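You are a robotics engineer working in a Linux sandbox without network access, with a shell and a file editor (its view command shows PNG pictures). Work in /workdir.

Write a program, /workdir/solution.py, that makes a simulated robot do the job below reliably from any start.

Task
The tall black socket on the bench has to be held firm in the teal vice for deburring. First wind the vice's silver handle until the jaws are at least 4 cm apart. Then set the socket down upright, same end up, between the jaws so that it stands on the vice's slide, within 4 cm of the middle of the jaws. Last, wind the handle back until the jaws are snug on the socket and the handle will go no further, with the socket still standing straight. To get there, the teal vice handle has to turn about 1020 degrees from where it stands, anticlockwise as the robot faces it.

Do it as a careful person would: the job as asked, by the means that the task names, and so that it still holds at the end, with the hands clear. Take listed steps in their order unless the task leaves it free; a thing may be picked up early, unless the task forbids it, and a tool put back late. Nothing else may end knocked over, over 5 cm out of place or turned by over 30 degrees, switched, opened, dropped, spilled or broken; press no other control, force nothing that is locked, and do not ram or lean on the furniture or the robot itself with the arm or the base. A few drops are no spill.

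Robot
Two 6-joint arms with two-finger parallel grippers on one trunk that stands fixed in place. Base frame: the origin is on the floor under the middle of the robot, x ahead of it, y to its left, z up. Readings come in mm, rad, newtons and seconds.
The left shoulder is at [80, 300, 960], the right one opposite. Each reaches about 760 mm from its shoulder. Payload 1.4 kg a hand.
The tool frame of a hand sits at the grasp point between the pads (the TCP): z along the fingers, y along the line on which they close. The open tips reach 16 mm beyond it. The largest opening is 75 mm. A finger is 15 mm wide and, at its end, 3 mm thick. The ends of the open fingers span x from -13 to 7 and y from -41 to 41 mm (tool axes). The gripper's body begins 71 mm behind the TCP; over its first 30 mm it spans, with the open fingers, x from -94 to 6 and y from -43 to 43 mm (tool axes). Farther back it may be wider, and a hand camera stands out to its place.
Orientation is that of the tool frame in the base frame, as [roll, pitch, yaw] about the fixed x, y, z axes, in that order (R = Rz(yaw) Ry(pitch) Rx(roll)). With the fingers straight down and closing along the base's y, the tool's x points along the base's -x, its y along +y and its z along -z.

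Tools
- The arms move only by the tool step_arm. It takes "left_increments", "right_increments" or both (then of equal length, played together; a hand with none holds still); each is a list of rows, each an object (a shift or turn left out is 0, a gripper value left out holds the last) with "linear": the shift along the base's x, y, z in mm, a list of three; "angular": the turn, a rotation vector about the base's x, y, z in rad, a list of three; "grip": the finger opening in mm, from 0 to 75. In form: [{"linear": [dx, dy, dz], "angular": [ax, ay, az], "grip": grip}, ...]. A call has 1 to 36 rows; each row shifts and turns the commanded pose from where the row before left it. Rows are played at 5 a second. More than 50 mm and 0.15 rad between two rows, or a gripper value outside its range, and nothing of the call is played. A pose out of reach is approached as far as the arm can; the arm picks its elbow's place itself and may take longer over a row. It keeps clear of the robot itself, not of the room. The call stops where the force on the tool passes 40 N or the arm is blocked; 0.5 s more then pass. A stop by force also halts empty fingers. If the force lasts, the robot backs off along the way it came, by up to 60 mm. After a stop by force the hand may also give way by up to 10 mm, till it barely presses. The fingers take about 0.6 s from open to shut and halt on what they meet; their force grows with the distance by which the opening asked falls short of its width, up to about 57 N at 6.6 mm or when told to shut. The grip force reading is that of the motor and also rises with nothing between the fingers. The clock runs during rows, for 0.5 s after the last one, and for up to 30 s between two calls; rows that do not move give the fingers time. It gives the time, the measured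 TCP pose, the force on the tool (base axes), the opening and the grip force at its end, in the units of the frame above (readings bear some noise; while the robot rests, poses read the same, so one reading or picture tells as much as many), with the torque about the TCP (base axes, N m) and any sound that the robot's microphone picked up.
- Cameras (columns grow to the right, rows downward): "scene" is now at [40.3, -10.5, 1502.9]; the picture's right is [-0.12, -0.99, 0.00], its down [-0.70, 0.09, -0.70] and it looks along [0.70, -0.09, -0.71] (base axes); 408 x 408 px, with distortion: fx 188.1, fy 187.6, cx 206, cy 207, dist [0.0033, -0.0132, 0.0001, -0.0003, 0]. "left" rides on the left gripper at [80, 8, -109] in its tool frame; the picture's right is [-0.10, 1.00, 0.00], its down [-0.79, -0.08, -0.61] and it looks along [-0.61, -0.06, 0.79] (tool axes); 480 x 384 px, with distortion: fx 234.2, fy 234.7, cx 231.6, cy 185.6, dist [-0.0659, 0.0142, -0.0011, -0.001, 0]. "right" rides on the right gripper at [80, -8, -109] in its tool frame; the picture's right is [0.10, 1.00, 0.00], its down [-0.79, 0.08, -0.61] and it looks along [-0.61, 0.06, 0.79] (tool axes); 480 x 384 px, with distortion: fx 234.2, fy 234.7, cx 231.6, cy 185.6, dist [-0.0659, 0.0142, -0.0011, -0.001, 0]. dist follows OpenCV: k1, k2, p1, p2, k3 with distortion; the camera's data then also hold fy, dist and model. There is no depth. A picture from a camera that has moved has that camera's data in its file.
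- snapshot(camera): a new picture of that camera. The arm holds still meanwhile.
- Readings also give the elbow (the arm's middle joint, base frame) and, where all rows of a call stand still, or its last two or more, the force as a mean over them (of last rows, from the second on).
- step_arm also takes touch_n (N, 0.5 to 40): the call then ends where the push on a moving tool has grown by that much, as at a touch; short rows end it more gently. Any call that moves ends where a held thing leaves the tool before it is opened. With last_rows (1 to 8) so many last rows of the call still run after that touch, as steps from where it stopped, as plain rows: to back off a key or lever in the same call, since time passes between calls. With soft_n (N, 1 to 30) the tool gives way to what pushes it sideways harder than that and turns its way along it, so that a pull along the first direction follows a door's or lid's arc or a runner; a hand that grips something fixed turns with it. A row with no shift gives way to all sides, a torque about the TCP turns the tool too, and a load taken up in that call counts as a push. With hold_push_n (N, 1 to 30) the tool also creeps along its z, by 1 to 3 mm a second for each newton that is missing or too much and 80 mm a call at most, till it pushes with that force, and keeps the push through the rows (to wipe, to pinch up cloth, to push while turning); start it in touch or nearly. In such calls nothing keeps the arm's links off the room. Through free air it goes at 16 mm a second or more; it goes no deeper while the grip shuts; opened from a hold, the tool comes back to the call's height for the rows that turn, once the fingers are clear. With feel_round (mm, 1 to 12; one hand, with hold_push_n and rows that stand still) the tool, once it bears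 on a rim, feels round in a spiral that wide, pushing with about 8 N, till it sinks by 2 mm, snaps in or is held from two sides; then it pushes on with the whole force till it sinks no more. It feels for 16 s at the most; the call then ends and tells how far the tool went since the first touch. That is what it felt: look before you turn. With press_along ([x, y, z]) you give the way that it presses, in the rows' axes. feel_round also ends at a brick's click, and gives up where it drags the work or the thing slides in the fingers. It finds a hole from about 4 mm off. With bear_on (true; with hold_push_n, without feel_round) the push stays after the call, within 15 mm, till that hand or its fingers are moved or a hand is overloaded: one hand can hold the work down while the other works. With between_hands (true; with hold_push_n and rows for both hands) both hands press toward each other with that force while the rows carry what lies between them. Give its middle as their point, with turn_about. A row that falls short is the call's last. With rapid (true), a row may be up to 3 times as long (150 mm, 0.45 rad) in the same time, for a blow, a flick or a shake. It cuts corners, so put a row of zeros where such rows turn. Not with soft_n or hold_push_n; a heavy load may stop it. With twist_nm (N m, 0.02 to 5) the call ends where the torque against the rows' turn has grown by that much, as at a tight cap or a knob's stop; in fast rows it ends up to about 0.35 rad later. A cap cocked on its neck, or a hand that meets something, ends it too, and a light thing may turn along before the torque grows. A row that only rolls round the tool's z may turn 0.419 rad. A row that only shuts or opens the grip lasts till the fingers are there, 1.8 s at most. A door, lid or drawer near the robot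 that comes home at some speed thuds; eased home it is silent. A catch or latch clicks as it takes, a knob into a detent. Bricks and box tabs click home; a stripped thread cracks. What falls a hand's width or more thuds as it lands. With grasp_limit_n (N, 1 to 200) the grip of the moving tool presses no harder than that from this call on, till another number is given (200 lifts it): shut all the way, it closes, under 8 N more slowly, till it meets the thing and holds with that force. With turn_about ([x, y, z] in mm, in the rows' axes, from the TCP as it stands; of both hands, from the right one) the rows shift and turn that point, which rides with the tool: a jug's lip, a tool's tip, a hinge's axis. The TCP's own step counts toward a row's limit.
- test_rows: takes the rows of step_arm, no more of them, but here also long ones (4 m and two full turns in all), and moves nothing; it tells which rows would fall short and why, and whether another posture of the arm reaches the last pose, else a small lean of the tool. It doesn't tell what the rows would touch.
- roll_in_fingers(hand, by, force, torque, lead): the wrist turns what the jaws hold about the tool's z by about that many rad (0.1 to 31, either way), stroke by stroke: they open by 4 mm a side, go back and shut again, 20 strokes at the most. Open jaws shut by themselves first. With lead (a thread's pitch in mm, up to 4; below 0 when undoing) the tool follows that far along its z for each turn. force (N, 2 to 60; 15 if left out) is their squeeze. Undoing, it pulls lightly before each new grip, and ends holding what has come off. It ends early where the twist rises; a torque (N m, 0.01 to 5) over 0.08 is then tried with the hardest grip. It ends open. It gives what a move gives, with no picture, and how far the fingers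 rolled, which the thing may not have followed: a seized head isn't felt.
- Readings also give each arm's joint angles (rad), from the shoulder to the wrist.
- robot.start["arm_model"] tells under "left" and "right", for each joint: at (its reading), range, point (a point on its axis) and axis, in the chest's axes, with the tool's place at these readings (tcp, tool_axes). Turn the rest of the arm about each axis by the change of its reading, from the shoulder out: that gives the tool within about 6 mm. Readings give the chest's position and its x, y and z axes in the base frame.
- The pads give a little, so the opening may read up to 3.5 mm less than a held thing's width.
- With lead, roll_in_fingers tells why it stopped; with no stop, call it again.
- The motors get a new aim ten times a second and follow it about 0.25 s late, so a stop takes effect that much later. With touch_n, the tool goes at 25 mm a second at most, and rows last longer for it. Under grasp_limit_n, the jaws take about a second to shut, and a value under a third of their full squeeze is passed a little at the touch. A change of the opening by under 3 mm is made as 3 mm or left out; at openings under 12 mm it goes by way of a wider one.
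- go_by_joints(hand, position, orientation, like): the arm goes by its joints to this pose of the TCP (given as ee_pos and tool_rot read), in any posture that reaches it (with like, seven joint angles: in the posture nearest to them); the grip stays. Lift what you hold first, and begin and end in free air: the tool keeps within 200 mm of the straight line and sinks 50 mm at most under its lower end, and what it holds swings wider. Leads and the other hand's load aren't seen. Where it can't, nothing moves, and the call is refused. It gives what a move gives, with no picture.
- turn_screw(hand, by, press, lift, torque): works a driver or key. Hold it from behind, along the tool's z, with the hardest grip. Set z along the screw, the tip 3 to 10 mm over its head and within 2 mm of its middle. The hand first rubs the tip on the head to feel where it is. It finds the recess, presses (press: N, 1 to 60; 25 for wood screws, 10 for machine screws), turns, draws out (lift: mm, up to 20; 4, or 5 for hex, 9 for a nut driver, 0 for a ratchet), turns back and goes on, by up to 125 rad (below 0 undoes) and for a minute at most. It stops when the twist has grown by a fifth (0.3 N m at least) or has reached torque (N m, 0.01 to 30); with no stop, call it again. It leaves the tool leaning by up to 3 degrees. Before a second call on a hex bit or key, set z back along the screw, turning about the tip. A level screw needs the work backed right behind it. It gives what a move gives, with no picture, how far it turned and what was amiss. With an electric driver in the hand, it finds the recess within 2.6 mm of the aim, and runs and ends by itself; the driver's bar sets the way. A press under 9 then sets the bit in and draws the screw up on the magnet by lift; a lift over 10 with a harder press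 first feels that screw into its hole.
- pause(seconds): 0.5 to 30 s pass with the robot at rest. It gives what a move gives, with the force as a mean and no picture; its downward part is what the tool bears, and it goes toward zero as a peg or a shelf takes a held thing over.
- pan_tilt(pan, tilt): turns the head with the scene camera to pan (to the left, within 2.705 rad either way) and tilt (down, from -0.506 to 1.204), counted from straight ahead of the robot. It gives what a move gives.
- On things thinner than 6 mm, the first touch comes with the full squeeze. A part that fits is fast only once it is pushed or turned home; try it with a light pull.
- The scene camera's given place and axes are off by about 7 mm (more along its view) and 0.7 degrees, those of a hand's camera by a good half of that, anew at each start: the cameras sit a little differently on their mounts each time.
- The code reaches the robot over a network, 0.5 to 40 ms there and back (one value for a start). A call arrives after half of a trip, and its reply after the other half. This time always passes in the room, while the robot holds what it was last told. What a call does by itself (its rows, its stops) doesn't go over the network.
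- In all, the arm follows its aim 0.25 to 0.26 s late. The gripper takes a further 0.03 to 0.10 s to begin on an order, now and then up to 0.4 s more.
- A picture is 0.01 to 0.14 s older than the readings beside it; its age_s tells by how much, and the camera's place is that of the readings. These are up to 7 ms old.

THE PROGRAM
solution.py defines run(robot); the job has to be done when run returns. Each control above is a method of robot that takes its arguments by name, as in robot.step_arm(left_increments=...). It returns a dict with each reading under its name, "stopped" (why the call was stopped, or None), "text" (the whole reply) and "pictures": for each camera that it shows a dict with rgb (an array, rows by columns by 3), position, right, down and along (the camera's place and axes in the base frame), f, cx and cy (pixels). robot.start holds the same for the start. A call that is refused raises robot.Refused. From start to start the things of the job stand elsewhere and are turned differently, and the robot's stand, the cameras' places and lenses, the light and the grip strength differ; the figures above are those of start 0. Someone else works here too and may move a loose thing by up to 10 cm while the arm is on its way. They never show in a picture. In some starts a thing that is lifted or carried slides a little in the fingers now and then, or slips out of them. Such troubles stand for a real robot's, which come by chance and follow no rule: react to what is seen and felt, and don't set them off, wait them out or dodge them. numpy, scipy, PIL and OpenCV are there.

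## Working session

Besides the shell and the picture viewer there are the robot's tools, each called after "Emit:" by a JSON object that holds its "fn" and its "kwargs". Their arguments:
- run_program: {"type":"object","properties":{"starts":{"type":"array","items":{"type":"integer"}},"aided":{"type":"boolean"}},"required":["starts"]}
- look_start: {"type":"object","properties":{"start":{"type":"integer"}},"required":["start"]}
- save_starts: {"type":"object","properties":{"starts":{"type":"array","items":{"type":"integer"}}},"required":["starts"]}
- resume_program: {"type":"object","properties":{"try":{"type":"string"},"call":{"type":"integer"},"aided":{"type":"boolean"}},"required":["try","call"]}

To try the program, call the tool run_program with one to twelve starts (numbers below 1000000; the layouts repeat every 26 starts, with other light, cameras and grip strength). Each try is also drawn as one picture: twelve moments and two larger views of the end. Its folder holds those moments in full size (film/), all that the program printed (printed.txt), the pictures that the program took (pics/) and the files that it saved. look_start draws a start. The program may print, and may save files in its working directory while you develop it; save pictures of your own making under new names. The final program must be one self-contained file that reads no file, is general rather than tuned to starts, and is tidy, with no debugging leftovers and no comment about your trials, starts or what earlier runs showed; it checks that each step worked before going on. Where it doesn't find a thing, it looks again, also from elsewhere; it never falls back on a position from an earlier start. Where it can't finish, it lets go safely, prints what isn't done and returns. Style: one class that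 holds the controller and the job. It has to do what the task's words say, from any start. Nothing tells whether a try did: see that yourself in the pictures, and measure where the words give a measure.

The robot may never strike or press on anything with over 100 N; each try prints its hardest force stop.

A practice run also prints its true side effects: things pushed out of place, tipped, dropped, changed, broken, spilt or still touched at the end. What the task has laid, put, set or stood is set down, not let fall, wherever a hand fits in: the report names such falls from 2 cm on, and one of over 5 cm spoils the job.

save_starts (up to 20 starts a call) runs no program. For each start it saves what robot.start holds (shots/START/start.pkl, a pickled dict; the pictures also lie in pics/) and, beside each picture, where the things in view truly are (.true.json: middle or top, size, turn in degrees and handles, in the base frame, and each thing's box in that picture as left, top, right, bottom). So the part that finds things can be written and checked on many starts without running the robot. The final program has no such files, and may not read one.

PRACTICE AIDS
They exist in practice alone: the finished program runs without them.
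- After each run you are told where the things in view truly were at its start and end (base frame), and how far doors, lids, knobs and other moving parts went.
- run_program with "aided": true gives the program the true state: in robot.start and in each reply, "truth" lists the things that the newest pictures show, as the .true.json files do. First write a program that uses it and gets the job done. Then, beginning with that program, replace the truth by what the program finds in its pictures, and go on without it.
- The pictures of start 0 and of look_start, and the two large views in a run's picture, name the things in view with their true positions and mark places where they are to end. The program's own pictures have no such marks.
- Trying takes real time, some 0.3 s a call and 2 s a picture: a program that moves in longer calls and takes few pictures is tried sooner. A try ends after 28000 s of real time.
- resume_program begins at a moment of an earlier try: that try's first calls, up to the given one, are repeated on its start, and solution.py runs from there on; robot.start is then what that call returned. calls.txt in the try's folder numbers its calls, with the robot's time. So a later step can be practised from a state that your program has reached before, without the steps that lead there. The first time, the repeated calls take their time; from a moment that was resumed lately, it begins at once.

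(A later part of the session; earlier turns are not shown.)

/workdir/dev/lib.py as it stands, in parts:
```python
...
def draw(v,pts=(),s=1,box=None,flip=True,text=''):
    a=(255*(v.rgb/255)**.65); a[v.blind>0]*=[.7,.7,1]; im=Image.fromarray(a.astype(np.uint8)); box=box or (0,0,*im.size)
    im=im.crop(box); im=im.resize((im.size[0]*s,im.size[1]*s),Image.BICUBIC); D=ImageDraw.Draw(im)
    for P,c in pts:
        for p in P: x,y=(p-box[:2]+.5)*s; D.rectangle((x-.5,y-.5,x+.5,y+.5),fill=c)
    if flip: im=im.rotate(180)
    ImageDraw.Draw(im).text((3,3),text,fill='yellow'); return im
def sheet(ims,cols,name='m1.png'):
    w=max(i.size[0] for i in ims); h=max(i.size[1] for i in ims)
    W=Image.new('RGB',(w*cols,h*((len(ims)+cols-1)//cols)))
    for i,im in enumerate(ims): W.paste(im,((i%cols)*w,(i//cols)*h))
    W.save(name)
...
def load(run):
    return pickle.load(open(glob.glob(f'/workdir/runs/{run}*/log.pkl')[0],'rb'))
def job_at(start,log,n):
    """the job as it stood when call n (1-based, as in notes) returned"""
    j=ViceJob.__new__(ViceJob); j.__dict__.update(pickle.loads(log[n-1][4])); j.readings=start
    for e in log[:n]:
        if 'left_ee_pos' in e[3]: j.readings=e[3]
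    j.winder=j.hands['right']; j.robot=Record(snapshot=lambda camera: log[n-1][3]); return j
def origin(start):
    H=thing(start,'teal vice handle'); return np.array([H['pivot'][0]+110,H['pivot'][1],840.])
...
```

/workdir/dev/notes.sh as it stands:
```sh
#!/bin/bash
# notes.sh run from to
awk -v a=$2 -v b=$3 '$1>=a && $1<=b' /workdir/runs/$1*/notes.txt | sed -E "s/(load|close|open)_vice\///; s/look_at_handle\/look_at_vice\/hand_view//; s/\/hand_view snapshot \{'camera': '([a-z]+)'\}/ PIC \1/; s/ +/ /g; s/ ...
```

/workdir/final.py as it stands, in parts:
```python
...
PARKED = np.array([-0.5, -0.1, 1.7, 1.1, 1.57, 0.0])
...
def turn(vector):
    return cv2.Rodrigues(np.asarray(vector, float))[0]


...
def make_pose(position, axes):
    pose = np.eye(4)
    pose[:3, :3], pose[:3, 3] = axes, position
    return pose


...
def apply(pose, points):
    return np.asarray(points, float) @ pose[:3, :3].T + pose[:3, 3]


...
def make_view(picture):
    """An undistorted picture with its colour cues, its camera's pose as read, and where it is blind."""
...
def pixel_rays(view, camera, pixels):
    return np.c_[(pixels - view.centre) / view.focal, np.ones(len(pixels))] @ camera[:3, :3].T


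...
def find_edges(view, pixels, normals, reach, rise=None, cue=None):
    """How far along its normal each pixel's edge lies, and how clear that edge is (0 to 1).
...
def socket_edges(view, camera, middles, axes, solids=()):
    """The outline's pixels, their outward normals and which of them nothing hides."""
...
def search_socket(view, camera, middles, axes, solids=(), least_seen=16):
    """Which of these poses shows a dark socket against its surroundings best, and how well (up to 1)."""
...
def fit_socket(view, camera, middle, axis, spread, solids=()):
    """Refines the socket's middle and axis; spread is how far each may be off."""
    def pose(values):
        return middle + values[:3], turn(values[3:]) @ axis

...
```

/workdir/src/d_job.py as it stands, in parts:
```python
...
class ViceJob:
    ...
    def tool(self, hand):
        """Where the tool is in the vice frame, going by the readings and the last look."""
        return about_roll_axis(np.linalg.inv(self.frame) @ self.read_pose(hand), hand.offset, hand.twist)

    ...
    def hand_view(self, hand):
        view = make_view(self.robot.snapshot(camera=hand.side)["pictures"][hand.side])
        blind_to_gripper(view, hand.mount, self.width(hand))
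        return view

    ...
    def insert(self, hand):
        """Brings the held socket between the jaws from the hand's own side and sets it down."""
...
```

Emit:
{"fn": "run_program", "kwargs": {"starts": [0,4,23,6,10,12,3,7,11,5], "aided": true}}

```text
start 0: the program ran to its end; ended at 427 s after 230 calls; force stops 0; side effects: none; picture: runs/012_start0/film.png
truly, at the start (base frame, mm): teal vice handle middle [633.0, 70.0, 915.0], turned to 1620.0 degrees (shut 0.0, open 2880.0); impact socket middle [710.0, -150.0, 877.0], turned -90.0 degrees; teal vice jaws top [729.0, 70.0, 937.0], turned -90.0 degrees; socket middle [700.0, 251.0, 859.0], turned -90.0 degrees; teal vice jaw middle [722.0, 70.0, 930.0], slid to 27.0 (shut 0.0, open 48.0)
truly, at the end (base frame, mm): teal vice handle middle [628.0, 70.0, 915.0], turned to 1925.4 degrees (shut 0.0, open 2880.0); impact socket middle [725.0, 72.0, 974.0], turned -75.0 degrees; socket middle [541.0, 622.0, 949.0], turned -101.0 degrees
truly, parts that move: teal vice handle turns from 0 (shut) to 2880 (open) degrees: 1620 at the start, 1618.9 to 2788.8 on the way, 1925.4 at the end; teal vice jaw slides from 0 (shut) to 48 (open) mm: 27 at the start, 27 to 46.5 on the way, 32.1 at the end
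The socket stands clamped in the vice.

start 4: the program ran to its end; ended at 308 s after 175 calls; force stops 0; side effects: none; picture: runs/012_start4/film.png
truly, at the start (base frame, mm): teal vice handle middle [633.0, 20.0, 915.0], turned to 1620.0 degrees (shut 0.0, open 2880.0); impact socket middle [710.0, -200.0, 877.0], turned -90.0 degrees; teal vice jaws top [729.0, 20.0, 937.0], turned -90.0 degrees; socket middle [700.0, 201.0, 859.0], turned -90.0 degrees; teal vice jaw middle [722.0, 20.0, 930.0], slid to 27.0 (shut 0.0, open 48.0)
truly, at the end (base frame, mm): teal vice handle middle [614.0, 20.0, 915.0], turned to 2789.0 degrees (shut 0.0, open 2880.0); impact socket middle [710.0, -200.0, 877.0], turned -90.0 degrees; teal vice jaws top [729.0, 20.0, 937.0], turned -90.0 degrees; socket middle [541.0, 572.0, 949.0], turned -101.0 degrees
truly, parts that move: teal vice handle turns from 0 (shut) to 2880 (open) degrees: 1620 at the start, 1620 to 2789 on the way, 2789 at the end; teal vice jaw slides from 0 (shut) to 48 (open) mm: 27 at the start, 27 to 46.5 on the way, 46.5 at the end
Stopped because the socket could not be brought into the vice. Not done: stand the socket in the vice; tighten the vice.

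start 23: the program ran to its end; ended at 374 s after 204 calls; force stops 1, the hardest at 40 N; side effects: none; picture: runs/012_start23/film.png
truly, at the start (base frame, mm): teal vice handle middle [583.0, -30.0, 915.0], turned to 1620.0 degrees (shut 0.0, open 2880.0); impact socket middle [660.0, -250.0, 877.0], turned -90.0 degrees; teal vice jaws top [680.0, -30.0, 937.0], turned -90.0 degrees; socket middle [650.0, 151.0, 859.0], turned -90.0 degrees; teal vice jaw middle [672.0, -30.0, 930.0], slid to 27.0 (shut 0.0, open 48.0)
truly, at the end (base frame, mm): teal vice handle middle [578.0, -30.0, 915.0], turned to 1925.5 degrees (shut 0.0, open 2880.0); impact socket middle [675.0, -28.0, 974.0], turned -75.0 degrees; teal vice jaws top [680.0, -30.0, 937.0], turned -90.0 degrees; socket middle [491.0, 522.0, 949.0], turned -101.0 degrees; socket middle [650.0, 151.0, 859.0], turned -90.0 degrees
truly, parts that move: teal vice handle turns from 0 (shut) to 2880 (open) degrees: 1620 at the start, 1617.9 to 2791.1 on the way, 1925.5 at the end; teal vice jaw slides from 0 (shut) to 48 (open) mm: 27 at the start, 27 to 46.5 on the way, 32.1 at the end
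The socket stands clamped in the vice.

start 6: the program ran to its end; ended at 386 s after 209 calls; force stops 0; side effects: none; picture: runs/012_start6/film.png
truly, at the start (base frame, mm): teal vice handle middle [583.0, 20.0, 915.0], turned to 1620.0 degrees (shut 0.0, open 2880.0); impact socket middle [660.0, -200.0, 877.0], turned -90.0 degrees; teal vice jaws top [680.0, 20.0, 937.0], turned -90.0 degrees; socket middle [650.0, 201.0, 859.0], turned -90.0 degrees; teal vice jaw middle [672.0, 20.0, 930.0], slid to 27.0 (shut 0.0, open 48.0)
truly, at the end (base frame, mm): teal vice handle middle [578.0, 20.0, 915.0], turned to 1925.4 degrees (shut 0.0, open 2880.0); impact socket middle [675.0, 16.0, 974.0], turned -75.0 degrees; teal vice jaws top [680.0, 20.0, 937.0], turned -90.0 degrees; socket middle [650.0, 201.0, 859.0], turned -90.0 degrees
truly, parts that move: teal vice handle turns from 0 (shut) to 2880 (open) degrees: 1620 at the start, 1620 to 2789.5 on the way, 1925.4 at the end; teal vice jaw slides from 0 (shut) to 48 (open) mm: 27 at the start, 27 to 46.5 on the way, 32.1 at the end
The socket stands clamped in the vice.

start 10: the program ran to its end; ended at 271 s after 155 calls; force stops 0; side effects: none; picture: runs/012_start10/film.png
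truly, at the start (base frame, mm): teal vice handle middle [583.0, 70.0, 915.0], turned to 1620.0 degrees (shut 0.0, open 2880.0); impact socket middle [660.0, -150.0, 877.0], turned -90.0 degrees; teal vice jaws top [680.0, 70.0, 937.0], turned -90.0 degrees; socket middle [650.0, 251.0, 859.0], turned -90.0 degrees; teal vice jaw middle [672.0, 70.0, 930.0], slid to 27.0 (shut 0.0, open 48.0)
truly, at the end (base frame, mm): teal vice handle middle [564.0, 70.0, 915.0], turned to 2789.2 degrees (shut 0.0, open 2880.0); impact socket middle [663.0, 67.0, 974.0], turned -80.0 degrees; teal vice jaws top [680.0, 70.0, 937.0], turned -90.0 degrees; socket middle [650.0, 251.0, 859.0], turned -90.0 degrees
truly, parts that move: teal vice handle turns from 0 (shut) to 2880 (open) degrees: 1620 at the start, 1620 to 2789.2 on the way, 2789.2 at the end; teal vice jaw slides from 0 (shut) to 48 (open) mm: 27 at the start, 27 to 46.5 on the way, 46.5 at the end; moving half of the red hose pliers turns from 0 (shut) to 30 (open) degrees: 0 at the start, 0 to 0 on the way, 0 at the end
Stopped because the handle could not be gripped. Not done: tighten the vice.

start 12: the program ran to its end; ended at 396 s after 206 calls; force stops 0; side effects: none; picture: runs/012_start12/film.png
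truly, at the start (base frame, mm): teal vice handle middle [583.0, 120.0, 915.0], turned to 1620.0 degrees (shut 0.0, open 2880.0); impact socket middle [660.0, -100.0, 877.0], turned -90.0 degrees; socket middle [650.0, 301.0, 859.0], turned -90.0 degrees; teal vice jaw middle [672.0, 120.0, 930.0], slid to 27.0 (shut 0.0, open 48.0)
truly, at the end (base frame, mm): teal vice handle middle [578.0, 120.0, 915.0], turned to 1926.0 degrees (shut 0.0, open 2880.0); impact socket middle [675.0, 117.0, 974.0], turned -75.0 degrees; socket middle [650.0, 301.0, 859.0], turned -90.0 degrees; moving half of the red hose pliers middle [497.0, 816.0, 936.0], turned to 0.0 degrees (shut 0.0, open 30.0)
truly, parts that move: teal vice handle turns from 0 (shut) to 2880 (open) degrees: 1620 at the start, 1618.3 to 2789.7 on the way, 1926 at the end; teal vice jaw slides from 0 (shut) to 48 (open) mm: 27 at the start, 27 to 46.5 on the way, 32.1 at the end; moving half of the red hose pliers turns from 0 (shut) to 30 (open) degrees: 0 at the start, 0 to 0 on the way, 0 at the end
The socket stands clamped in the vice.

start 3: the program ran to its end; ended at 393 s after 218 calls; force stops 0; side effects: none; picture: runs/012_start3/film.png
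truly, at the start (base frame, mm): teal vice handle middle [533.0, 20.0, 915.0], turned to 1620.0 degrees (shut 0.0, open 2880.0); impact socket middle [610.0, -200.0, 877.0], turned -90.0 degrees; teal vice jaws top [630.0, 20.0, 937.0], turned -90.0 degrees; socket middle [600.0, 201.0, 859.0], turned -90.0 degrees; teal vice jaw middle [622.0, 20.0, 930.0], slid to 27.0 (shut 0.0, open 48.0)
truly, at the end (base frame, mm): teal vice handle middle [528.0, 20.0, 915.0], turned to 1925.4 degrees (shut 0.0, open 2880.0); impact socket middle [625.0, 22.0, 974.0], turned -75.0 degrees; teal vice jaws top [630.0, 20.0, 937.0], turned -90.0 degrees; socket middle [441.0, 572.0, 949.0], turned -101.0 degrees; socket middle [600.0, 201.0, 859.0], turned -90.0 degrees; hose pliers middle [463.0, 708.0, 936.0], turned -85.0 degrees; teal vice jaw middle [616.0, 20.0, 930.0], slid to 32.1 (shut 0.0, open 48.0)
truly, parts that move: teal vice handle turns from 0 (shut) to 2880 (open) degrees: 1620 at the start, 1620 to 2788.5 on the way, 1925.4 at the end; teal vice jaw slides from 0 (shut) to 48 (open) mm: 27 at the start, 27 to 46.5 on the way, 32.1 at the end
The socket stands clamped in the vice.

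start 7: the program ran to its end; ended at 383 s after 206 calls; force stops 0; side effects: none; picture: runs/012_start7/film.png
truly, at the start (base frame, mm): teal vice handle middle [533.0, 70.0, 915.0], turned to 1620.0 degrees (shut 0.0, open 2880.0); impact socket middle [610.0, -150.0, 877.0], turned -90.0 degrees; teal vice jaws top [630.0, 70.0, 937.0], turned -90.0 degrees; socket middle [600.0, 251.0, 859.0], turned -90.0 degrees; teal vice jaw middle [622.0, 70.0, 930.0], slid to 27.0 (shut 0.0, open 48.0)
truly, at the end (base frame, mm): teal vice handle middle [528.0, 70.0, 915.0], turned to 1925.6 degrees (shut 0.0, open 2880.0); impact socket middle [625.0, 71.0, 974.0], turned -75.0 degrees; teal vice jaws top [630.0, 70.0, 937.0], turned -90.0 degrees; socket middle [600.0, 251.0, 859.0], turned -90.0 degrees
truly, parts that move: teal vice handle turns from 0 (shut) to 2880 (open) degrees: 1620 at the start, 1619 to 2789.5 on the way, 1925.6 at the end; teal vice jaw slides from 0 (shut) to 48 (open) mm: 27 at the start, 27 to 46.5 on the way, 32.1 at the end
The socket stands clamped in the vice.

start 11: the program ran to its end; ended at 286 s after 144 calls; force stops 0; side effects: none; picture: runs/012_start11/film.png
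truly, at the start (base frame, mm): teal vice handle middle [533.0, 120.0, 915.0], turned to 1620.0 degrees (shut 0.0, open 2880.0); impact socket middle [610.0, -100.0, 877.0], turned -90.0 degrees; socket middle [600.0, 301.0, 859.0], turned -90.0 degrees; teal vice jaw middle [622.0, 120.0, 930.0], slid to 27.0 (shut 0.0, open 48.0)
truly, at the end (base frame, mm): teal vice handle middle [514.0, 120.0, 915.0], turned to 2789.0 degrees (shut 0.0, open 2880.0); impact socket middle [610.0, -100.0, 877.0], turned -90.0 degrees; socket middle [600.0, 301.0, 859.0], turned -90.0 degrees; teal vice jaw middle [602.0, 120.0, 930.0], slid to 46.5 (shut 0.0, open 48.0)
truly, parts that move: teal vice handle turns from 0 (shut) to 2880 (open) degrees: 1620 at the start, 1619.1 to 2789 on the way, 2789 at the end; teal vice jaw slides from 0 (shut) to 48 (open) mm: 27 at the start, 27 to 46.5 on the way, 46.5 at the end; moving half of the red hose pliers turns from 0 (shut) to 30 (open) degrees: 0 at the start, 0 to 0 on the way, 0 at the end
Stopped because the socket could not be brought into the vice. Not done: stand the socket in the vice; tighten the vice.

start 5: the program ran to its end; ended at 399 s after 209 calls; force stops 0; side effects: none; picture: runs/012_start5/film.png
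truly, at the start (base frame, mm): teal vice handle middle [533.0, 170.0, 915.0], turned to 1620.0 degrees (shut 0.0, open 2880.0); impact socket middle [610.0, -50.0, 877.0], turned -90.0 degrees; socket middle [600.0, 351.0, 859.0], turned -90.0 degrees; teal vice jaw middle [622.0, 170.0, 930.0], slid to 27.0 (shut 0.0, open 48.0); socket middle [441.0, 722.0, 949.0], turned -101.0 degrees
truly, at the end (base frame, mm): teal vice handle middle [528.0, 170.0, 915.0], turned to 1925.2 degrees (shut 0.0, open 2880.0); impact socket middle [625.0, 167.0, 974.0], turned -75.0 degrees; socket middle [600.0, 351.0, 859.0], turned -90.0 degrees; teal vice jaw middle [616.0, 170.0, 930.0], slid to 32.1 (shut 0.0, open 48.0)
truly, parts that move: teal vice handle turns from 0 (shut) to 2880 (open) degrees: 1620 at the start, 1620 to 2789.3 on the way, 1925.2 at the end; teal vice jaw slides from 0 (shut) to 48 (open) mm: 27 at the start, 27 to 46.5 on the way, 32.1 at the end
The socket stands clamped in the vice.
```

```bash
cd /workdir; for s in 4 11; do n=$(grep -m1 find_socket runs/012_start$s/notes.txt | awk '{print $1}'); dev/notes.sh 012_start$s $n $((n+13)) 150; echo; done; n=$(grep -m1 close_vice runs/012_start10/notes.txt | awk '{print $1}'); dev/notes.sh 012_start10 $((n-2)) $((n+14)) 170; echo; grep -h -B2 -A2 -i "force\|blocked" runs/012_start23/notes.txt | cut -c1-220
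```

```text
 87 find_socket/park r t173 at[-406.2 -467.8 180. ] miss[-0. 0.4 -4.3][-0.1 0.1 0.1] el1.72 w74.6 S[-33. -220. 37.] t0 H2789
 88 find_socket/scene_view snapshot {'camera': 'scene'} S[-33. -220. 37.] t0 H2789
 88 search_socket [-32.3 -216. 37.5] 0.91
 88 plan right 6 None
 89 overview/move r t177 at[-228.4 -129.9 126.3] miss[1.6 0.1 1.3][0.1 -0.3 -0.3] el2.19 w74.6 S[-33. -220. 37.] t0 H2789
 90 overview/ snapshot {'camera': 'right'} S[-33. -220. 37.] t0 H2789
 90 fit_vice share 0.81 n265 d[-1.1 -1.4 -1. ][0.1 -0.2 -0.5] gap 49.0>50.4
 90 fit_bar -1261 0.93
 90 plan right 6 None
 91 pick/move r t180 at[-118.8 -230.6 92.7] miss[1.2 0.7 1.7][-0.1 -0.1 -0.2] el2.10 w74.6 S[-33. -220. 37.] t0 H2789
 92 pick/look_at_socket PIC right S[-33. -220. 37.] t0 H2789
 92 search_socket [-44.3 -228. 34. ] 0.85
 92 fit_socket [-36.7 -226.9 39.2] [0.2 1.6 88.3] 0.96
 93 pick/move r t182 at[-75.4 -230.1 78.6] miss[-0.2 2.9 1. ][0.1 -0.1 0.3] el1.89 w74.6 S[-33. -220. 37.] t0 H2789
 94 pick/look_at_socket PIC right S[-33. -220. 37.] t0 H2789
 94 search_socket [-38.4 -228.6 39.2] 0.96
 94 fit_socket [-35.7 -228.1 39.7] [-0.2 1.7 88.3] 0.94
 95 pick/move r t184 at[-39.9 -228.9 66. ] miss[-0.3 -0.2 -1.7][-0.1 0. 0. ] el1.70 w74.6 S[-33. -220. 37.] t0 H2789
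 96 pick/look_at_socket PIC right S[-33. -220. 37.] t0 H2789
 96 search_socket [-25.7 -223.1 50.2] 0.68
 96 fit_socket [-22.3 -221.1 51.7] [-0.6 0.2 89.4] 0.44
 97 find_socket/park/withdraw/move r t186 at[-232. -260.1 66.1] miss[-2. -1.4 0.1][0. -0.2 -0.2] el2.62 w74.6 S[-33. -220. 37.] t0 H2789
 98 find_socket/park r t189 at[-403.3 -471. 184. ] miss[3.5 -0.6 0.1][0.3 0.5 0.4] el1.68 w74.6 S[-33. -220. 37.] t0 H2789
 99 find_socket/scene_view snapshot {'camera': 'scene'} S[-33. -220. 37.] t0 H2789
 99 search_socket [-32.3 -216. 37.5] 0.91
 99 plan right 6 None
100 overview/move r t194 at[-230.1 -132.7 124.9] miss[-0.1 -2.7 -0.1][0.1 0.1 -0.3] el2.18 w74.6 S[-33. -220. 37.] t0 H2789

 84 find_socket/park r t172 at[-328.8 -562.5 208.3] miss[0.4 -1.3 -1.8][0.3 0.5 0. ] el1.70 w74.6 S[-33. -220. 37.] t0 H2789
 85 find_socket/scene_view snapshot {'camera': 'scene'} S[-33. -220. 37.] t0 H2789
 85 search_socket [-35.2 -220. 37.5] 0.91
 85 plan left 24 None
 86 overview/move l t175 at[-229.9 131. 122.9] miss[0.1 1. -2.1][-0. 0.4 -0. ] el2.54 w75.0 S[-33. -220. 37.] t0 H2789
 87 overview/ snapshot {'camera': 'left'} S[-33. -220. 37.] t0 H2789
 87 fit_vice share 0.82 n268 d[4.8 3.3 5.3][0.7 -1.6 2.6] gap 49.2>50.0
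 87 fit_bar -1259 0.93
 87 plan left 24 None
 88 pick/move l t179 at[-109.6 -165. 92. ] miss[-2.6 2.6 -0.9][0.1 0. 0.5] el1.68 w75.0 S[-33. -220. 37.] t0 H2789
 89 pick/look_at_socket PIC left S[-33. -220. 37.] t0 H2789
 89 search_socket [-39.2 -212. 41. ] 0.65
 89 fit_socket [-42.1 -211.5 41.4] [-0.3 -0.2 89.7] 0.62
 90 find_socket/park/withdraw/move l t181 at[-228.9 -79.2 93.8] miss[1.1 -0.4 1.8][-0.1 -0.2 -0.1] el2.37 w75.0 S[-33. -220. 37.] t0 H2789
 91 find_socket/park l t186 at[-322.2 324.8 204.6] miss[-1.8 -1.2 -2.6][-0.3 0.6 0. ] el1.71 w75.0 S[-33. -220. 37.] t0 H2789
 92 find_socket/scene_view snapshot {'camera': 'scene'} S[-33. -220. 37.] t0 H2789
 92 search_socket [-35.2 -220. 37.5] 0.92
 92 plan left 24 None
 93 overview/move l t188 at[-229.6 129.4 122.8] miss[0.4 -0.6 -2.2][-0.2 0.2 0. ] el2.55 w75.0 S[-33. -220. 37.] t0 H2789
 94 overview/ snapshot {'camera': 'left'} S[-33. -220. 37.] t0 H2789
 94 fit_vice share 0.83 n270 d[0.6 -0.1 -0.7][-0. -0.1 -0.1] gap 49.3>50.4
 94 fit_bar -1259 0.96
 94 plan left 24 None
 95 pick/move l t193 at[-108.2 -166.7 91.8] miss[-1.2 0.8 -1.1][0.2 0.1 0.2] el1.67 w75.0 S[-33. -220. 37.] t0 H2789
 96 pick/look_at_socket PIC left S[-33. -220. 37.] t0 H2789
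 96 search_socket [-35.2 -216. 44.5] 0.66
 96 fit_socket [-33.1 -219.1 42.8] [-0. -0.3 89.7] 0.69
 97 pick/move l t195 at[-66.3 -196.4 82.8] miss[-1.6 -0.2 -0.5][0.2 0.1 0.1] el1.36 w75.0 S[-33. -220. 37.] t0 H2789

117 stands_in_vice/move r t214 at[-168.9 -75.2 228.9] miss[1.1 -0.2 -1.1][0. -0.3 0. ] el1.58 w74.9 S[-30. -3. 134.] t0 H2789
118 stands_in_vice/look_at_vice PIC right S[-30. -3. 134.] t0 H2789
118 fit_vice share 0.63 n353 d[3.4 -1.2 9.4][-0.4 0.5 0.3] gap 49.1>49.2
118 fit_vice share 0.62 n365 d[1.8 -1.2 4.7][-0. -0.4 0.2] gap 49.1>49.2
118 fit_vice share 0.63 n353 d[3.4 -1.2 9.4][-0.4 0.5 0.3] gap 49.1>49.2
118 search_socket [-33.6 -4.5 134.5] 1.00
118 fit_socket [-33.4 -4.9 132.5] [0. -0. 90.] 1.00
119 overview/move r t217 at[-229.4 -128.5 126.8] miss[0.6 1.5 1.8][-0.1 -0.2 0.3] el2.26 w74.9 S[-30. -3. 134.] t0 H2789
120 overview/ snapshot {'camera': 'right'} S[-30. -3. 134.] t0 H2789
120 fit_vice share 0.85 n265 d[-3.6 0.3 0.3][0.1 -0.4 0. ] gap 49.1>49.8
120 fit_bar -1261 0.96
121 wind/move r t220 at[-186.9 0.4 30.7] miss[0.9 0.4 -0.3][0.2 0. 0.1] el1.79 w40.0 S[-30. -3. 134.] t0 H2789
122 wind/face_handle/move r t224 at[-171.7 -41.9 74.1] miss[1. 2.1 -0.9][-0. 0.1 0.3] el1.74 w40.0 S[-30. -3. 134.] t0 H2789
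123 wind/ snapshot {'camera': 'right'} S[-30. -3. 134.] t0 H2789
123 fit_vice share 0.86 n305 d[2.4 3.7 5.4][-1.1 0.1 -0.5] gap 49.2>50.4
123 fit_bar -1322 0.72
124 wind/face_handle/move r t226 at[-174.6 -38.2 54. ] miss[-0.9 0.6 -0.4][-0.5 -0.1 0.1] el1.78 w40.0 S[-30. -3. 134.] t0 H2789
125 wind/move r t227 at[-138. -38.3 54.4] miss[-0.3 0.6 0. ][-0.4 -0. -0. ] el1.64 w40.0 S[-30. -3. 134.] t0 H2789
126 wind/set_grip r t229 at[-136.9 -37.9 54.4] miss[0.8 1. 0. ][-0.1 -0. 0.3] el1.64 w0.0 S[-30. -3. 134.] t0 H2789
127 wind/press r t230 at[-136.9 -37.9 53.6] miss[0. 0. -0.8][-0. 0.1 0. ] el1.64 w40.0 S[-30. -3. 134.] t0 H2789
128 wind/set_grip r t231 at[-136.9 -37.9 53.6] miss[0. 0. -0.8][0.1 0.1 0. ] el1.64 w40.0 S[-30. -3. 134.] t0 H2789
129 wind/move r t233 at[-173.2 -40. 52.7] miss[0.5 -1.1 -1.7][0.1 0.2 0.1] el1.78 w40.0 S[-30. -3. 134.] t0 H2789
130 wind/face_handle/move r t235 at[-173. -44.6 75.8] miss[0.8 -0.6 0.8][0.4 0. -0.4] el1.77 w40.0 S[-30. -3. 134.] t0 H2789
131 wind/ snapshot {'camera': 'right'} S[-30. -3. 134.] t0 H2789
131 fit_vice share 0.80 n308 d[0.8 -1.5 -1.3][-0.1 -0.1 -0.3] gap 50.2>50.5
131 fit_bar -1321 0.53
132 wind/face_handle/move r t237 at[-173.2 -39.9 52.9] miss[0.5 -1. -1.5][-0.4 0.2 -0. ] el1.78 w40.0 S[-30. -3. 134.] t0 H2789
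133 wind/move r t238 at[-138.4 -39.2 54.5] miss[-0.7 -0.4 0.1][-0. 0. 0.2] el1.66 w40.0 S[-30. -3. 134.] t0 H2789

  0      fit_mount [-0.1  3.2  5.4] 0.86
  0      fit_vice share 0.71 n138 d[ 57.9  -9.5 -70.9][-0.  -0.   0.8] gap 30.0>29.9
  1 overview/park l t2 at[-340.4  335.1   93.4] miss[  35.9 -133.6 -104.8][-10.9  17.1 -26.9] el1.78 w75.0 S[ -33. -220.   37.] t0 H1620 stopped in row 6 (left hand): the force on the tool passed its limit at 40 N (the r
  2 overview/move r t5 at[-230.1 -129.6  123. ] miss[-0.1  0.4 -2. ][-0.   0.2 -0.2] el2.37 w75.0 S[ -33. -220.   37.] t0 H1620
  3 overview/look_at_handle/look_at_vice/hand_view snapshot {'camera': 'right'}  S[ -33. -220.   37.] t0 H1620
```

```bash
cd /workdir && python3 - <<'EOF'
import sys; sys.path.insert(0,'dev')
from lib import *
ims=[]
for run,ns in (('012_start4',(94,96)),('012_start11',(89,96,98)),('012_start10',(118,123))):
    start,log=load(run)
    for n in ns:
        name,tag,k,r,_=log[n-1]; v=make_view(r['pictures'][k['camera']]); ims.append(draw(v,s=1,text=f"{run} {n}"))
start,log=load('012_start23'); print(log[0][3]['text'][:600]); print(start['left_ee_pos'],start['left_joint angles'])
ims.append(draw(make_view(start['pictures']['scene']),flip=False))
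sheet(ims,4)
EOF
dev/notes.sh 012_start11 97 100
```

```text
time_s: 2.3
left_ee_pos: [362.0, 311.6, 934.5]
left_tool_rot: [-3.037, 0.106, -3.088]
left_contact_force: [-1.1, -0.6, -0.7]
left_wrist_torque: [-0.03, 0.07, 0.01]
left_grip_width: 75.0
left_grip_force: 0.0
left_joint angles: [-0.093, 0.199, 0.0, 1.778, 1.061, 1.461, -0.038]
left_elbow: [132.0, 306.9, 1219.2]
right_ee_pos: [397.0, -300.9, 884.5]
right_tool_rot: [3.135, 0.0, -3.141]
right_contact_force: [1.5, -0.6, 1.3]
right_wrist_torque: [-0.01, 0.0, -0.03]
right_grip_width: 75.0
right_grip_force: 0.0
right_joint angles: [-0.005, 0.466, 0.0, 1.628, 1.045, 1.564, -0.005]
right_elbow: [198.8, -
[393.5, 299.5, 887.9] [-0.002, 0.466, 0.0, 1.62, 1.073, 1.564, -0.005]
 97 pick/move l t195 at[-66.3 -196.4 82.8] miss[-1.6 -0.2 -0.5][0.2 0.1 0.1] el1.36 w75.0 S[-33. -220. 37.] t0 H2789
 98 pick/look_at_socket PIC left S[-33. -220. 37.] t0 H2789
 98 search_socket [-31.3 -217.4 39.3] 0.78
 98 fit_socket [-33.4 -218.3 39.4] [0.1 -0.3 89.7] 0.88
 99 pick/move l t196 at[-38. -215.8 70.5] miss[-1.4 0.2 1.1][0.2 0. 0.1] el1.10 w75.0 S[-33. -220. 37.] t0 H2789
100 pick/look_at_socket PIC left S[-33. -220. 37.] t0 H2789
100 search_socket [-39.7 -212.1 39.4] 0.92
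100 fit_socket [-35.7 -215. 38.9] [0.4 -0.3 89.5] 0.47
```

View /workdir/m1.png

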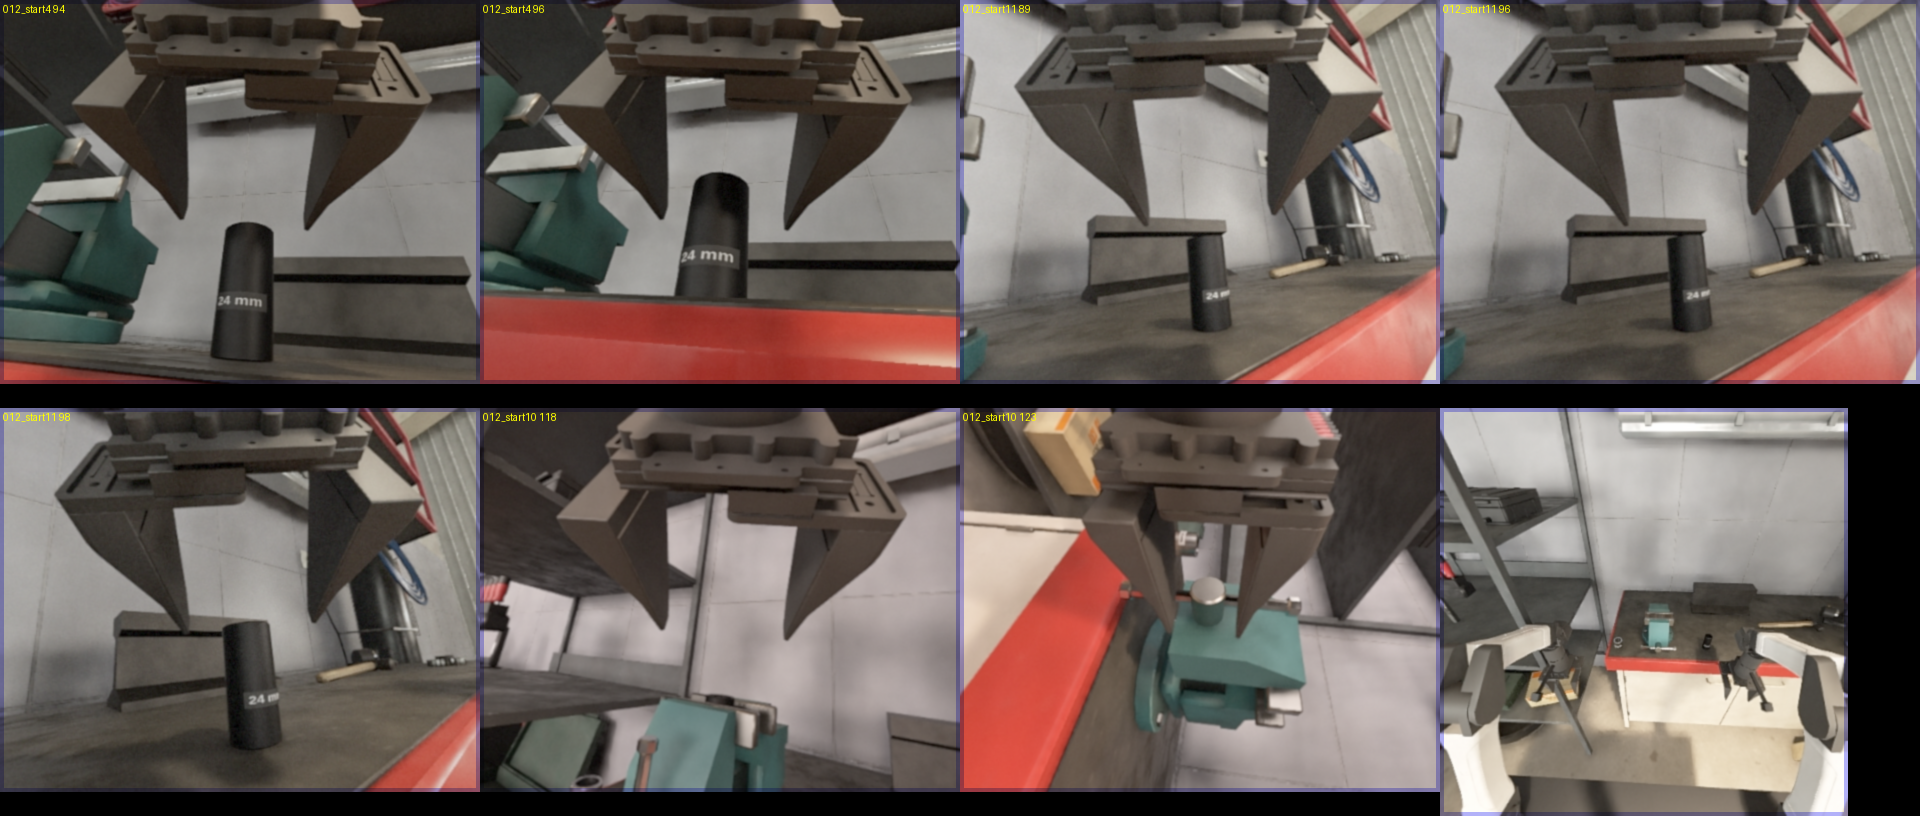

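```bash
cd /workdir && python3 - <<'EOF'
import sys; sys.path.insert(0,'dev')
from lib import *
ims=[]
for s in (23,5,0):
    start,log=load(f'012_start{s}')
    ims.append(draw(make_view(start['pictures']['scene']),s=2,flip=False,box=(0,0,300,408),text=str(s)))
sheet(ims,3)
start,log=load('012_start23'); print(log[0][3]['stopped']); print(log[0][3]['text'][-700:]); print(np.cumsum([r.get('linear',[0,0,0]) for r in log[0][2]['left_increments']],0)+start['left_ee_pos'])
ims=[]
for s in (23,5,0):
    start,log=load(f'012_start{s}')
    ims.append(draw(make_view(start['pictures']['left']),s=1,flip=False,text=str(s)))
ims+=[Image.open(f).convert('RGB') for f in sorted(glob.glob('runs/012_start23/film/*'))[1:4]]
sheet(ims,3,'m2.png')
EOF
```

```text
stopped in row 6 (left hand): the force on the tool passed its limit at 40 N (the readings are from after the stop); the commanded pose is now the measured one
t: [3.135, 0.0, -3.141]
right_contact_force: [1.5, -0.6, 1.3]
right_wrist_torque: [-0.01, 0.0, -0.03]
right_grip_width: 75.0
right_grip_force: 0.0
right_joint angles: [-0.005, 0.466, 0.0, 1.628, 1.045, 1.564, -0.005]
right_elbow: [198.8, -301.2, 1195.9]
left joints allow a turn about the tool's z of: [2.094, -2.094]
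the left forearm leant on something, up to 17 N
chest position: [-0.1, -0.0, 959.8]
chest axes: [[1.0, 0.0001, 0.0], [-0.0001, 1.0, 0.0], [0.0, 0.0, 1.0]]
head pan, tilt: [0.031, 0.674]
stops so far: 1, the hardest at 40 N
stopped in row 6 (left hand): the force on the tool passed its limit at 40 N (the readings are from after the stop); the commanded pose is now the measured one
[[ 385.48  316.9   906.64]
 [ 377.1   332.84  923.32]
 [ 368.97  348.83  940.  ]
 [ 357.01  364.05  956.67]
 [ 349.38  380.09  973.2 ]
 [ 345.8   395.75  993.93]
 [ 338.62  411.59 1010.73]
 [ 331.56  427.87 1027.61]
 [ 324.72  444.24 1044.57]
 [ 324.72  444.24 1044.57]
 [ 324.72  444.24 1044.57]]
```

View /workdir/m1.png

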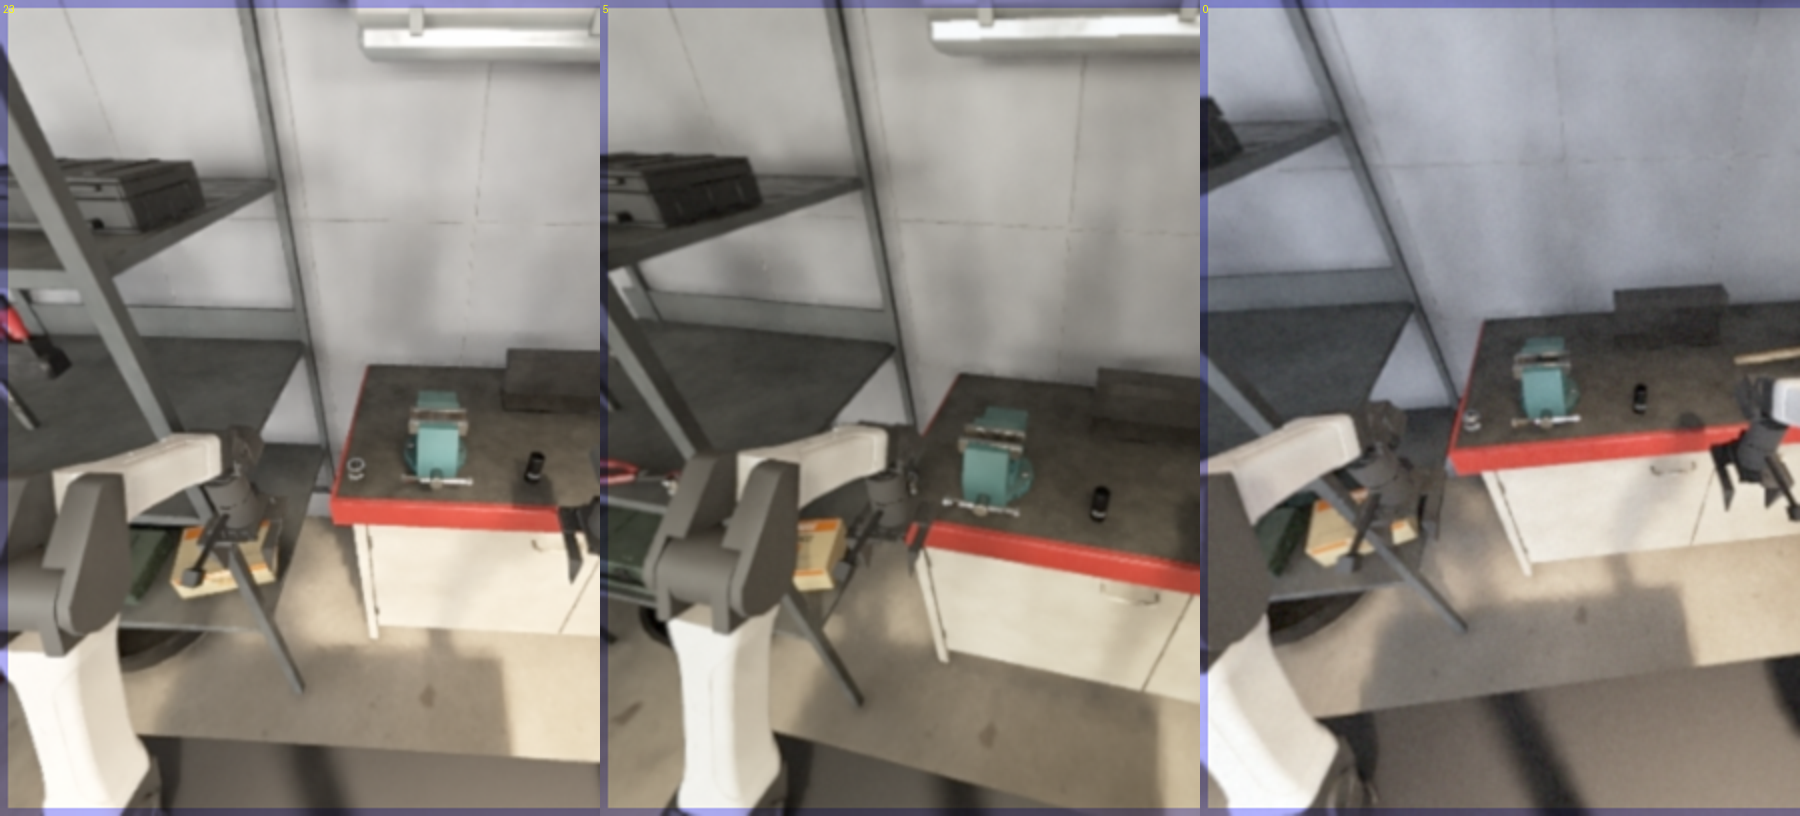

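View /workdir/m2.png

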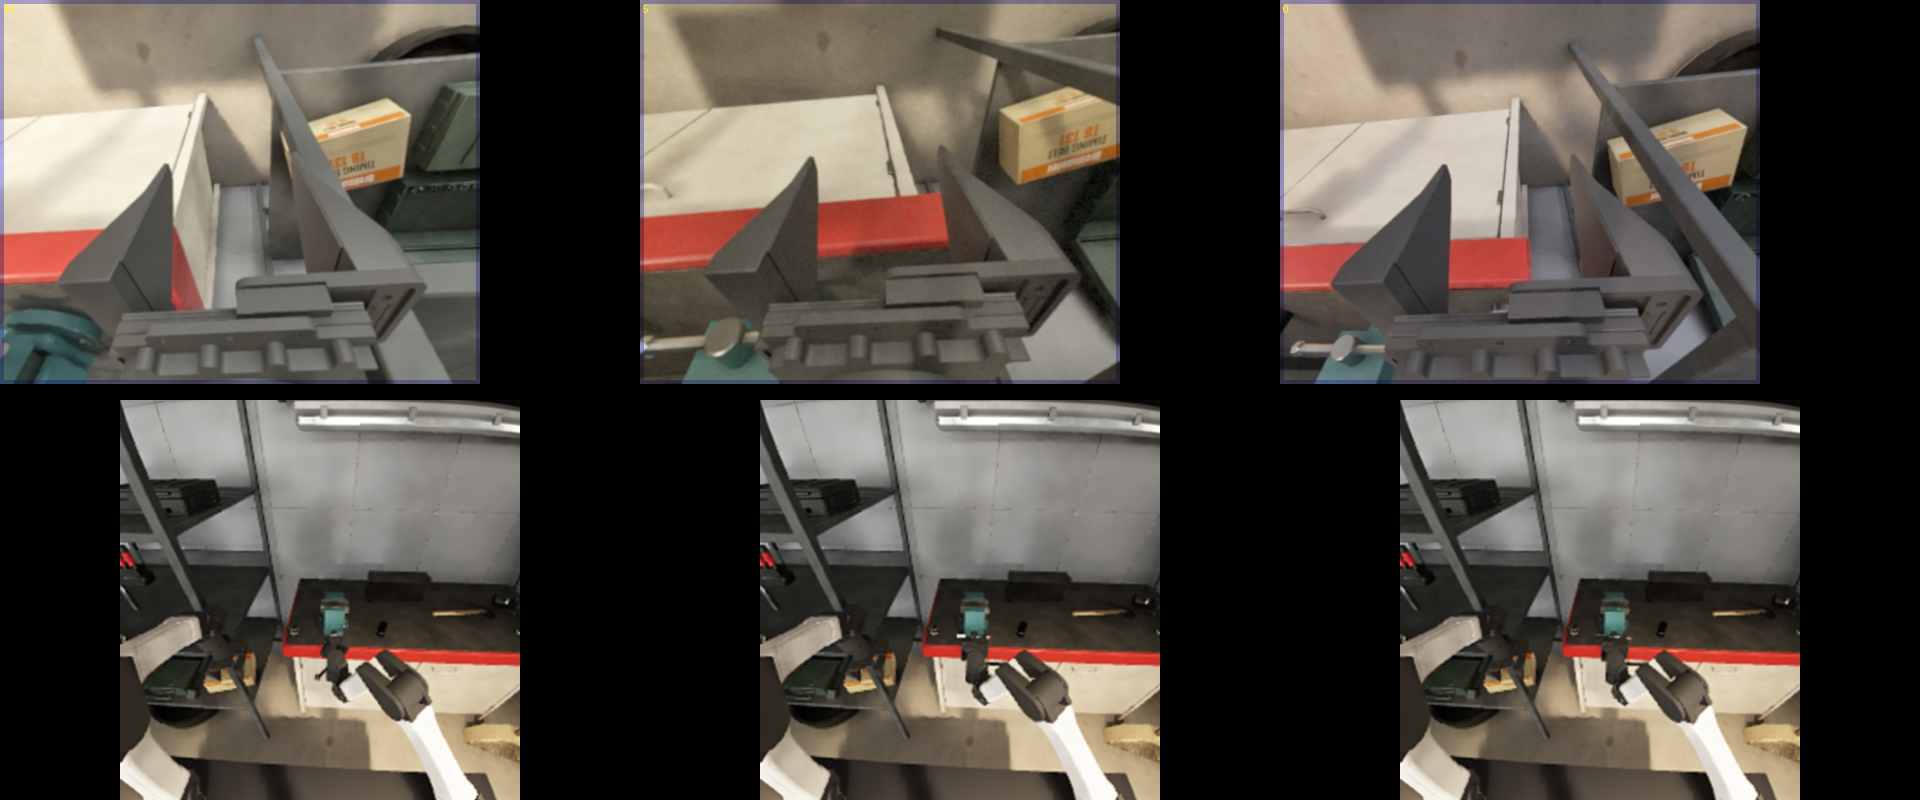

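```bash
cd /workdir && python3 - <<'EOF'
import sys; sys.path.insert(0,'dev')
from lib import *
for s,px in ((23,(301,692)),(5,(860-600,703)),(0,(1465-1200,630))):
    start,log=load(f'012_start{s}'); v=make_view(start['pictures']['scene']); O=origin(start)
    r=pixel_rays(v,v.pose,np.array([px])/2-.5)[0]; P=v.pose[:3,3]-r*v.pose[2,3]/r[2]; print(s,P,P-O)
j=job_at(start,log,3); h=j.hands['left']
def pts(q):
    link=np.eye(4); out=[]
    for axis,point,angle in zip(h.arm.axes,h.arm.points,q-h.arm.rest):
        out.append(apply(link,point)); R=turn(axis*angle); link=link@make_pose(point-R@point,R)
    T=link@h.arm.tool
    return np.array(out[2:]+[T[:3,3],apply(T,np.array([80,8,-109.])),apply(T,np.array([-94,0,-86.]))]).round()
for q in (h.arm.rest,PARKED,PARKED*[0,1,1,1,1,1],[0,-.5,1.9,1.2,1.57,0],[0,-.8,2.1,1.2,1.57,0],[0,-.6,2.2,.9,1.57,0]): print(np.array(q),pts(np.array(q)).tolist())
EOF
```

```text
23 [467.17 384.32   0.  ] [-225.83  414.32 -840.  ]
5 [398.93 584.24   0.  ] [-244.07  414.24 -840.  ]
0 [504.15 467.89   0.  ] [-238.85  397.89 -840.  ]
[ 0.    0.46  1.61  1.08  1.57 -0.  ] [[197.0, 300.0, 1196.0], [441.0, 300.0, 1132.0], [480.0, 300.0, 1057.0], [440.0, 300.0, 1022.0], [394.0, 300.0, 892.0], [316.0, 309.0, 1002.0], [489.0, 300.0, 977.0]]
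[-0.5  -0.1   1.7   1.1   1.57  0.  ] [[55.0, 297.0, 1223.0], [271.0, 415.0, 1276.0], [330.0, 447.0, 1226.0], [312.0, 438.0, 1177.0], [326.0, 445.0, 1039.0], [218.0, 395.0, 1104.0], [369.0, 468.0, 1157.0]]
[-0.   -0.1   1.7   1.1   1.57  0.  ] [[54.0, 300.0, 1223.0], [300.0, 300.0, 1276.0], [368.0, 300.0, 1226.0], [347.0, 300.0, 1177.0], [363.0, 300.0, 1039.0], [244.0, 308.0, 1104.0], [412.0, 300.0, 1157.0]]
[ 0.   -0.5   1.9   1.2   1.57  0.  ] [[-46.0, 300.0, 1192.0], [185.0, 300.0, 1292.0], [257.0, 300.0, 1249.0], [241.0, 300.0, 1199.0], [271.0, 300.0, 1064.0], [146.0, 308.0, 1116.0], [307.0, 300.0, 1186.0]]
[ 0.   -0.8   2.1   1.2   1.57  0.  ] [[-109.0, 300.0, 1144.0], [111.0, 300.0, 1267.0], [187.0, 300.0, 1232.0], [176.0, 300.0, 1180.0], [219.0, 300.0, 1048.0], [90.0, 308.0, 1088.0], [243.0, 300.0, 1174.0]]
[ 0.   -0.6   2.2   0.9   1.57  0.  ] [[-69.0, 300.0, 1178.0], [178.0, 300.0, 1231.0], [254.0, 300.0, 1195.0], [243.0, 300.0, 1143.0], [286.0, 300.0, 1012.0], [157.0, 308.0, 1051.0], [310.0, 300.0, 1137.0]]
```

```bash
cd /workdir && cat > dev/v8.py <<'EOF'
from lib import *
ims=[]
for run,ns in (('012_start11',(89,96,98,100)),):
    start,log=load(run)
    for n in ns:
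        j=job_at(start,log,n); side=log[n-1][2]['camera']; h=j.hands[side]
        view,camera=j.hand_view(h),j.tool(h)@h.mount
        level, upward = np.linspace(-14, 14, 17), np.linspace(-14, 14, 9)
        m,_,merit=search_socket(view,camera,np.array([-33,-217,39])+np.array(list(product(level,level,upward))),Z)
        f=fit_socket(view,camera,m,Z,[8,8,8,.02,.02,.02]); px,nn,seen=socket_edges(view,camera,f.middle,f.axis); p0,_,_=socket_edges(view,camera,m,Z)
        off,w=find_edges(view,px,nn,2,np.ones(32),view.light); print(n,merit,f.share,off.round(1),w.round(1),sep='\n')
        c=px.mean(0).astype(int); ims.append(draw(view,[(p0,'cyan'),(px[seen],'red')],s=4,box=(c[0]-60,c[1]-100,c[0]+60,c[1]+100),text=str(n)))
sheet(ims,4)
EOF
python3 dev/v8.py
```

```text
89
0.8733814358711243
0.625
[-1.8 -1.8 -1.6 -1.9  1.7 -1.9 -1.9 -1.9  0.4 -0.6 -0.7 -0.3  0.3  1.2  1.8  1.9 -0.4 -0.4 -0.5 -1.2 -0.4 -0.6 -0.4 -0.6 -0.1 -0.2 -0.2 -0.2  0.1 -0.2 -1.1 -1.8]
[1.  1.  0.  0.8 1.  1.  1.  1.  1.  1.  1.  1.  1.  1.  1.  0.9 1.  1.  1.  0.8 1.  1.  1.  1.  1.  1.  1.  1.  1.  1.  1.  0.9]
96
0.8520611524581909
0.5625
[-1.8 -1.9 -1.8 -1.9  1.1 -1.9 -1.9 -1.9  0.3 -0.6 -0.7 -0.4  0.3  1.2  1.8  2.  -0.4 -0.4 -0.3 -1.4 -0.4 -0.4 -0.4 -0.5 -0.3 -0.4 -0.3 -0.1  0.2 -0.2 -1.7 -1.9]
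[1.  0.9 0.  0.8 1.  1.  1.  1.  1.  1.  1.  1.  1.  1.  1.  0.9 1.  1.  1.  0.8 1.  1.  1.  1.  1.  1.  1.  1.  1.  1.  0.7 0.8]
98
0.8065088987350464
0.875
[-0.6 -0.3 -0.8 -0.5 -0.4 -0.4 -0.6 -0.5 -1.   1.4  1.2  1.1  0.3  0.2 -0.3 -0.9 -1.1 -0.5 -0.4 -0.5 -0.4 -0.4 -0.2 -1.2 -0.7 -0.5  0.   0.4  0.3 -0.1 -0.4 -0.5]
[1.  1.  0.  1.  1.  1.  1.  1.  1.  1.  1.  1.  1.  1.  1.  1.  0.8 1.  1.  1.  1.  1.  1.  0.9 0.6 0.8 0.8 0.7 1.  1.  0.9 0.9]
100
0.8820235133171082
0.625
[-1.  -1.1 -1.   0.  -0.7 -0.6 -0.4 -0.3 -0.6 -0.1  0.5  0.9  0.6 -0.2 -1.3 -1.9 -1.9 -0.1 -1.9 -1.9 -1.7 -1.8 -1.8 -1.8 -0.4  0.5 -1.5  0.2 -0.2  0.1 -1.2 -0.4]
[1.  1.  1.  1.  1.  1.  1.  1.  1.  1.  1.  1.  1.  1.  1.  1.  1.  0.  1.  1.  0.1 0.9 1.  0.6 0.6 0.7 0.6 0.8 0.8 0.9 0.5 0.6]
```

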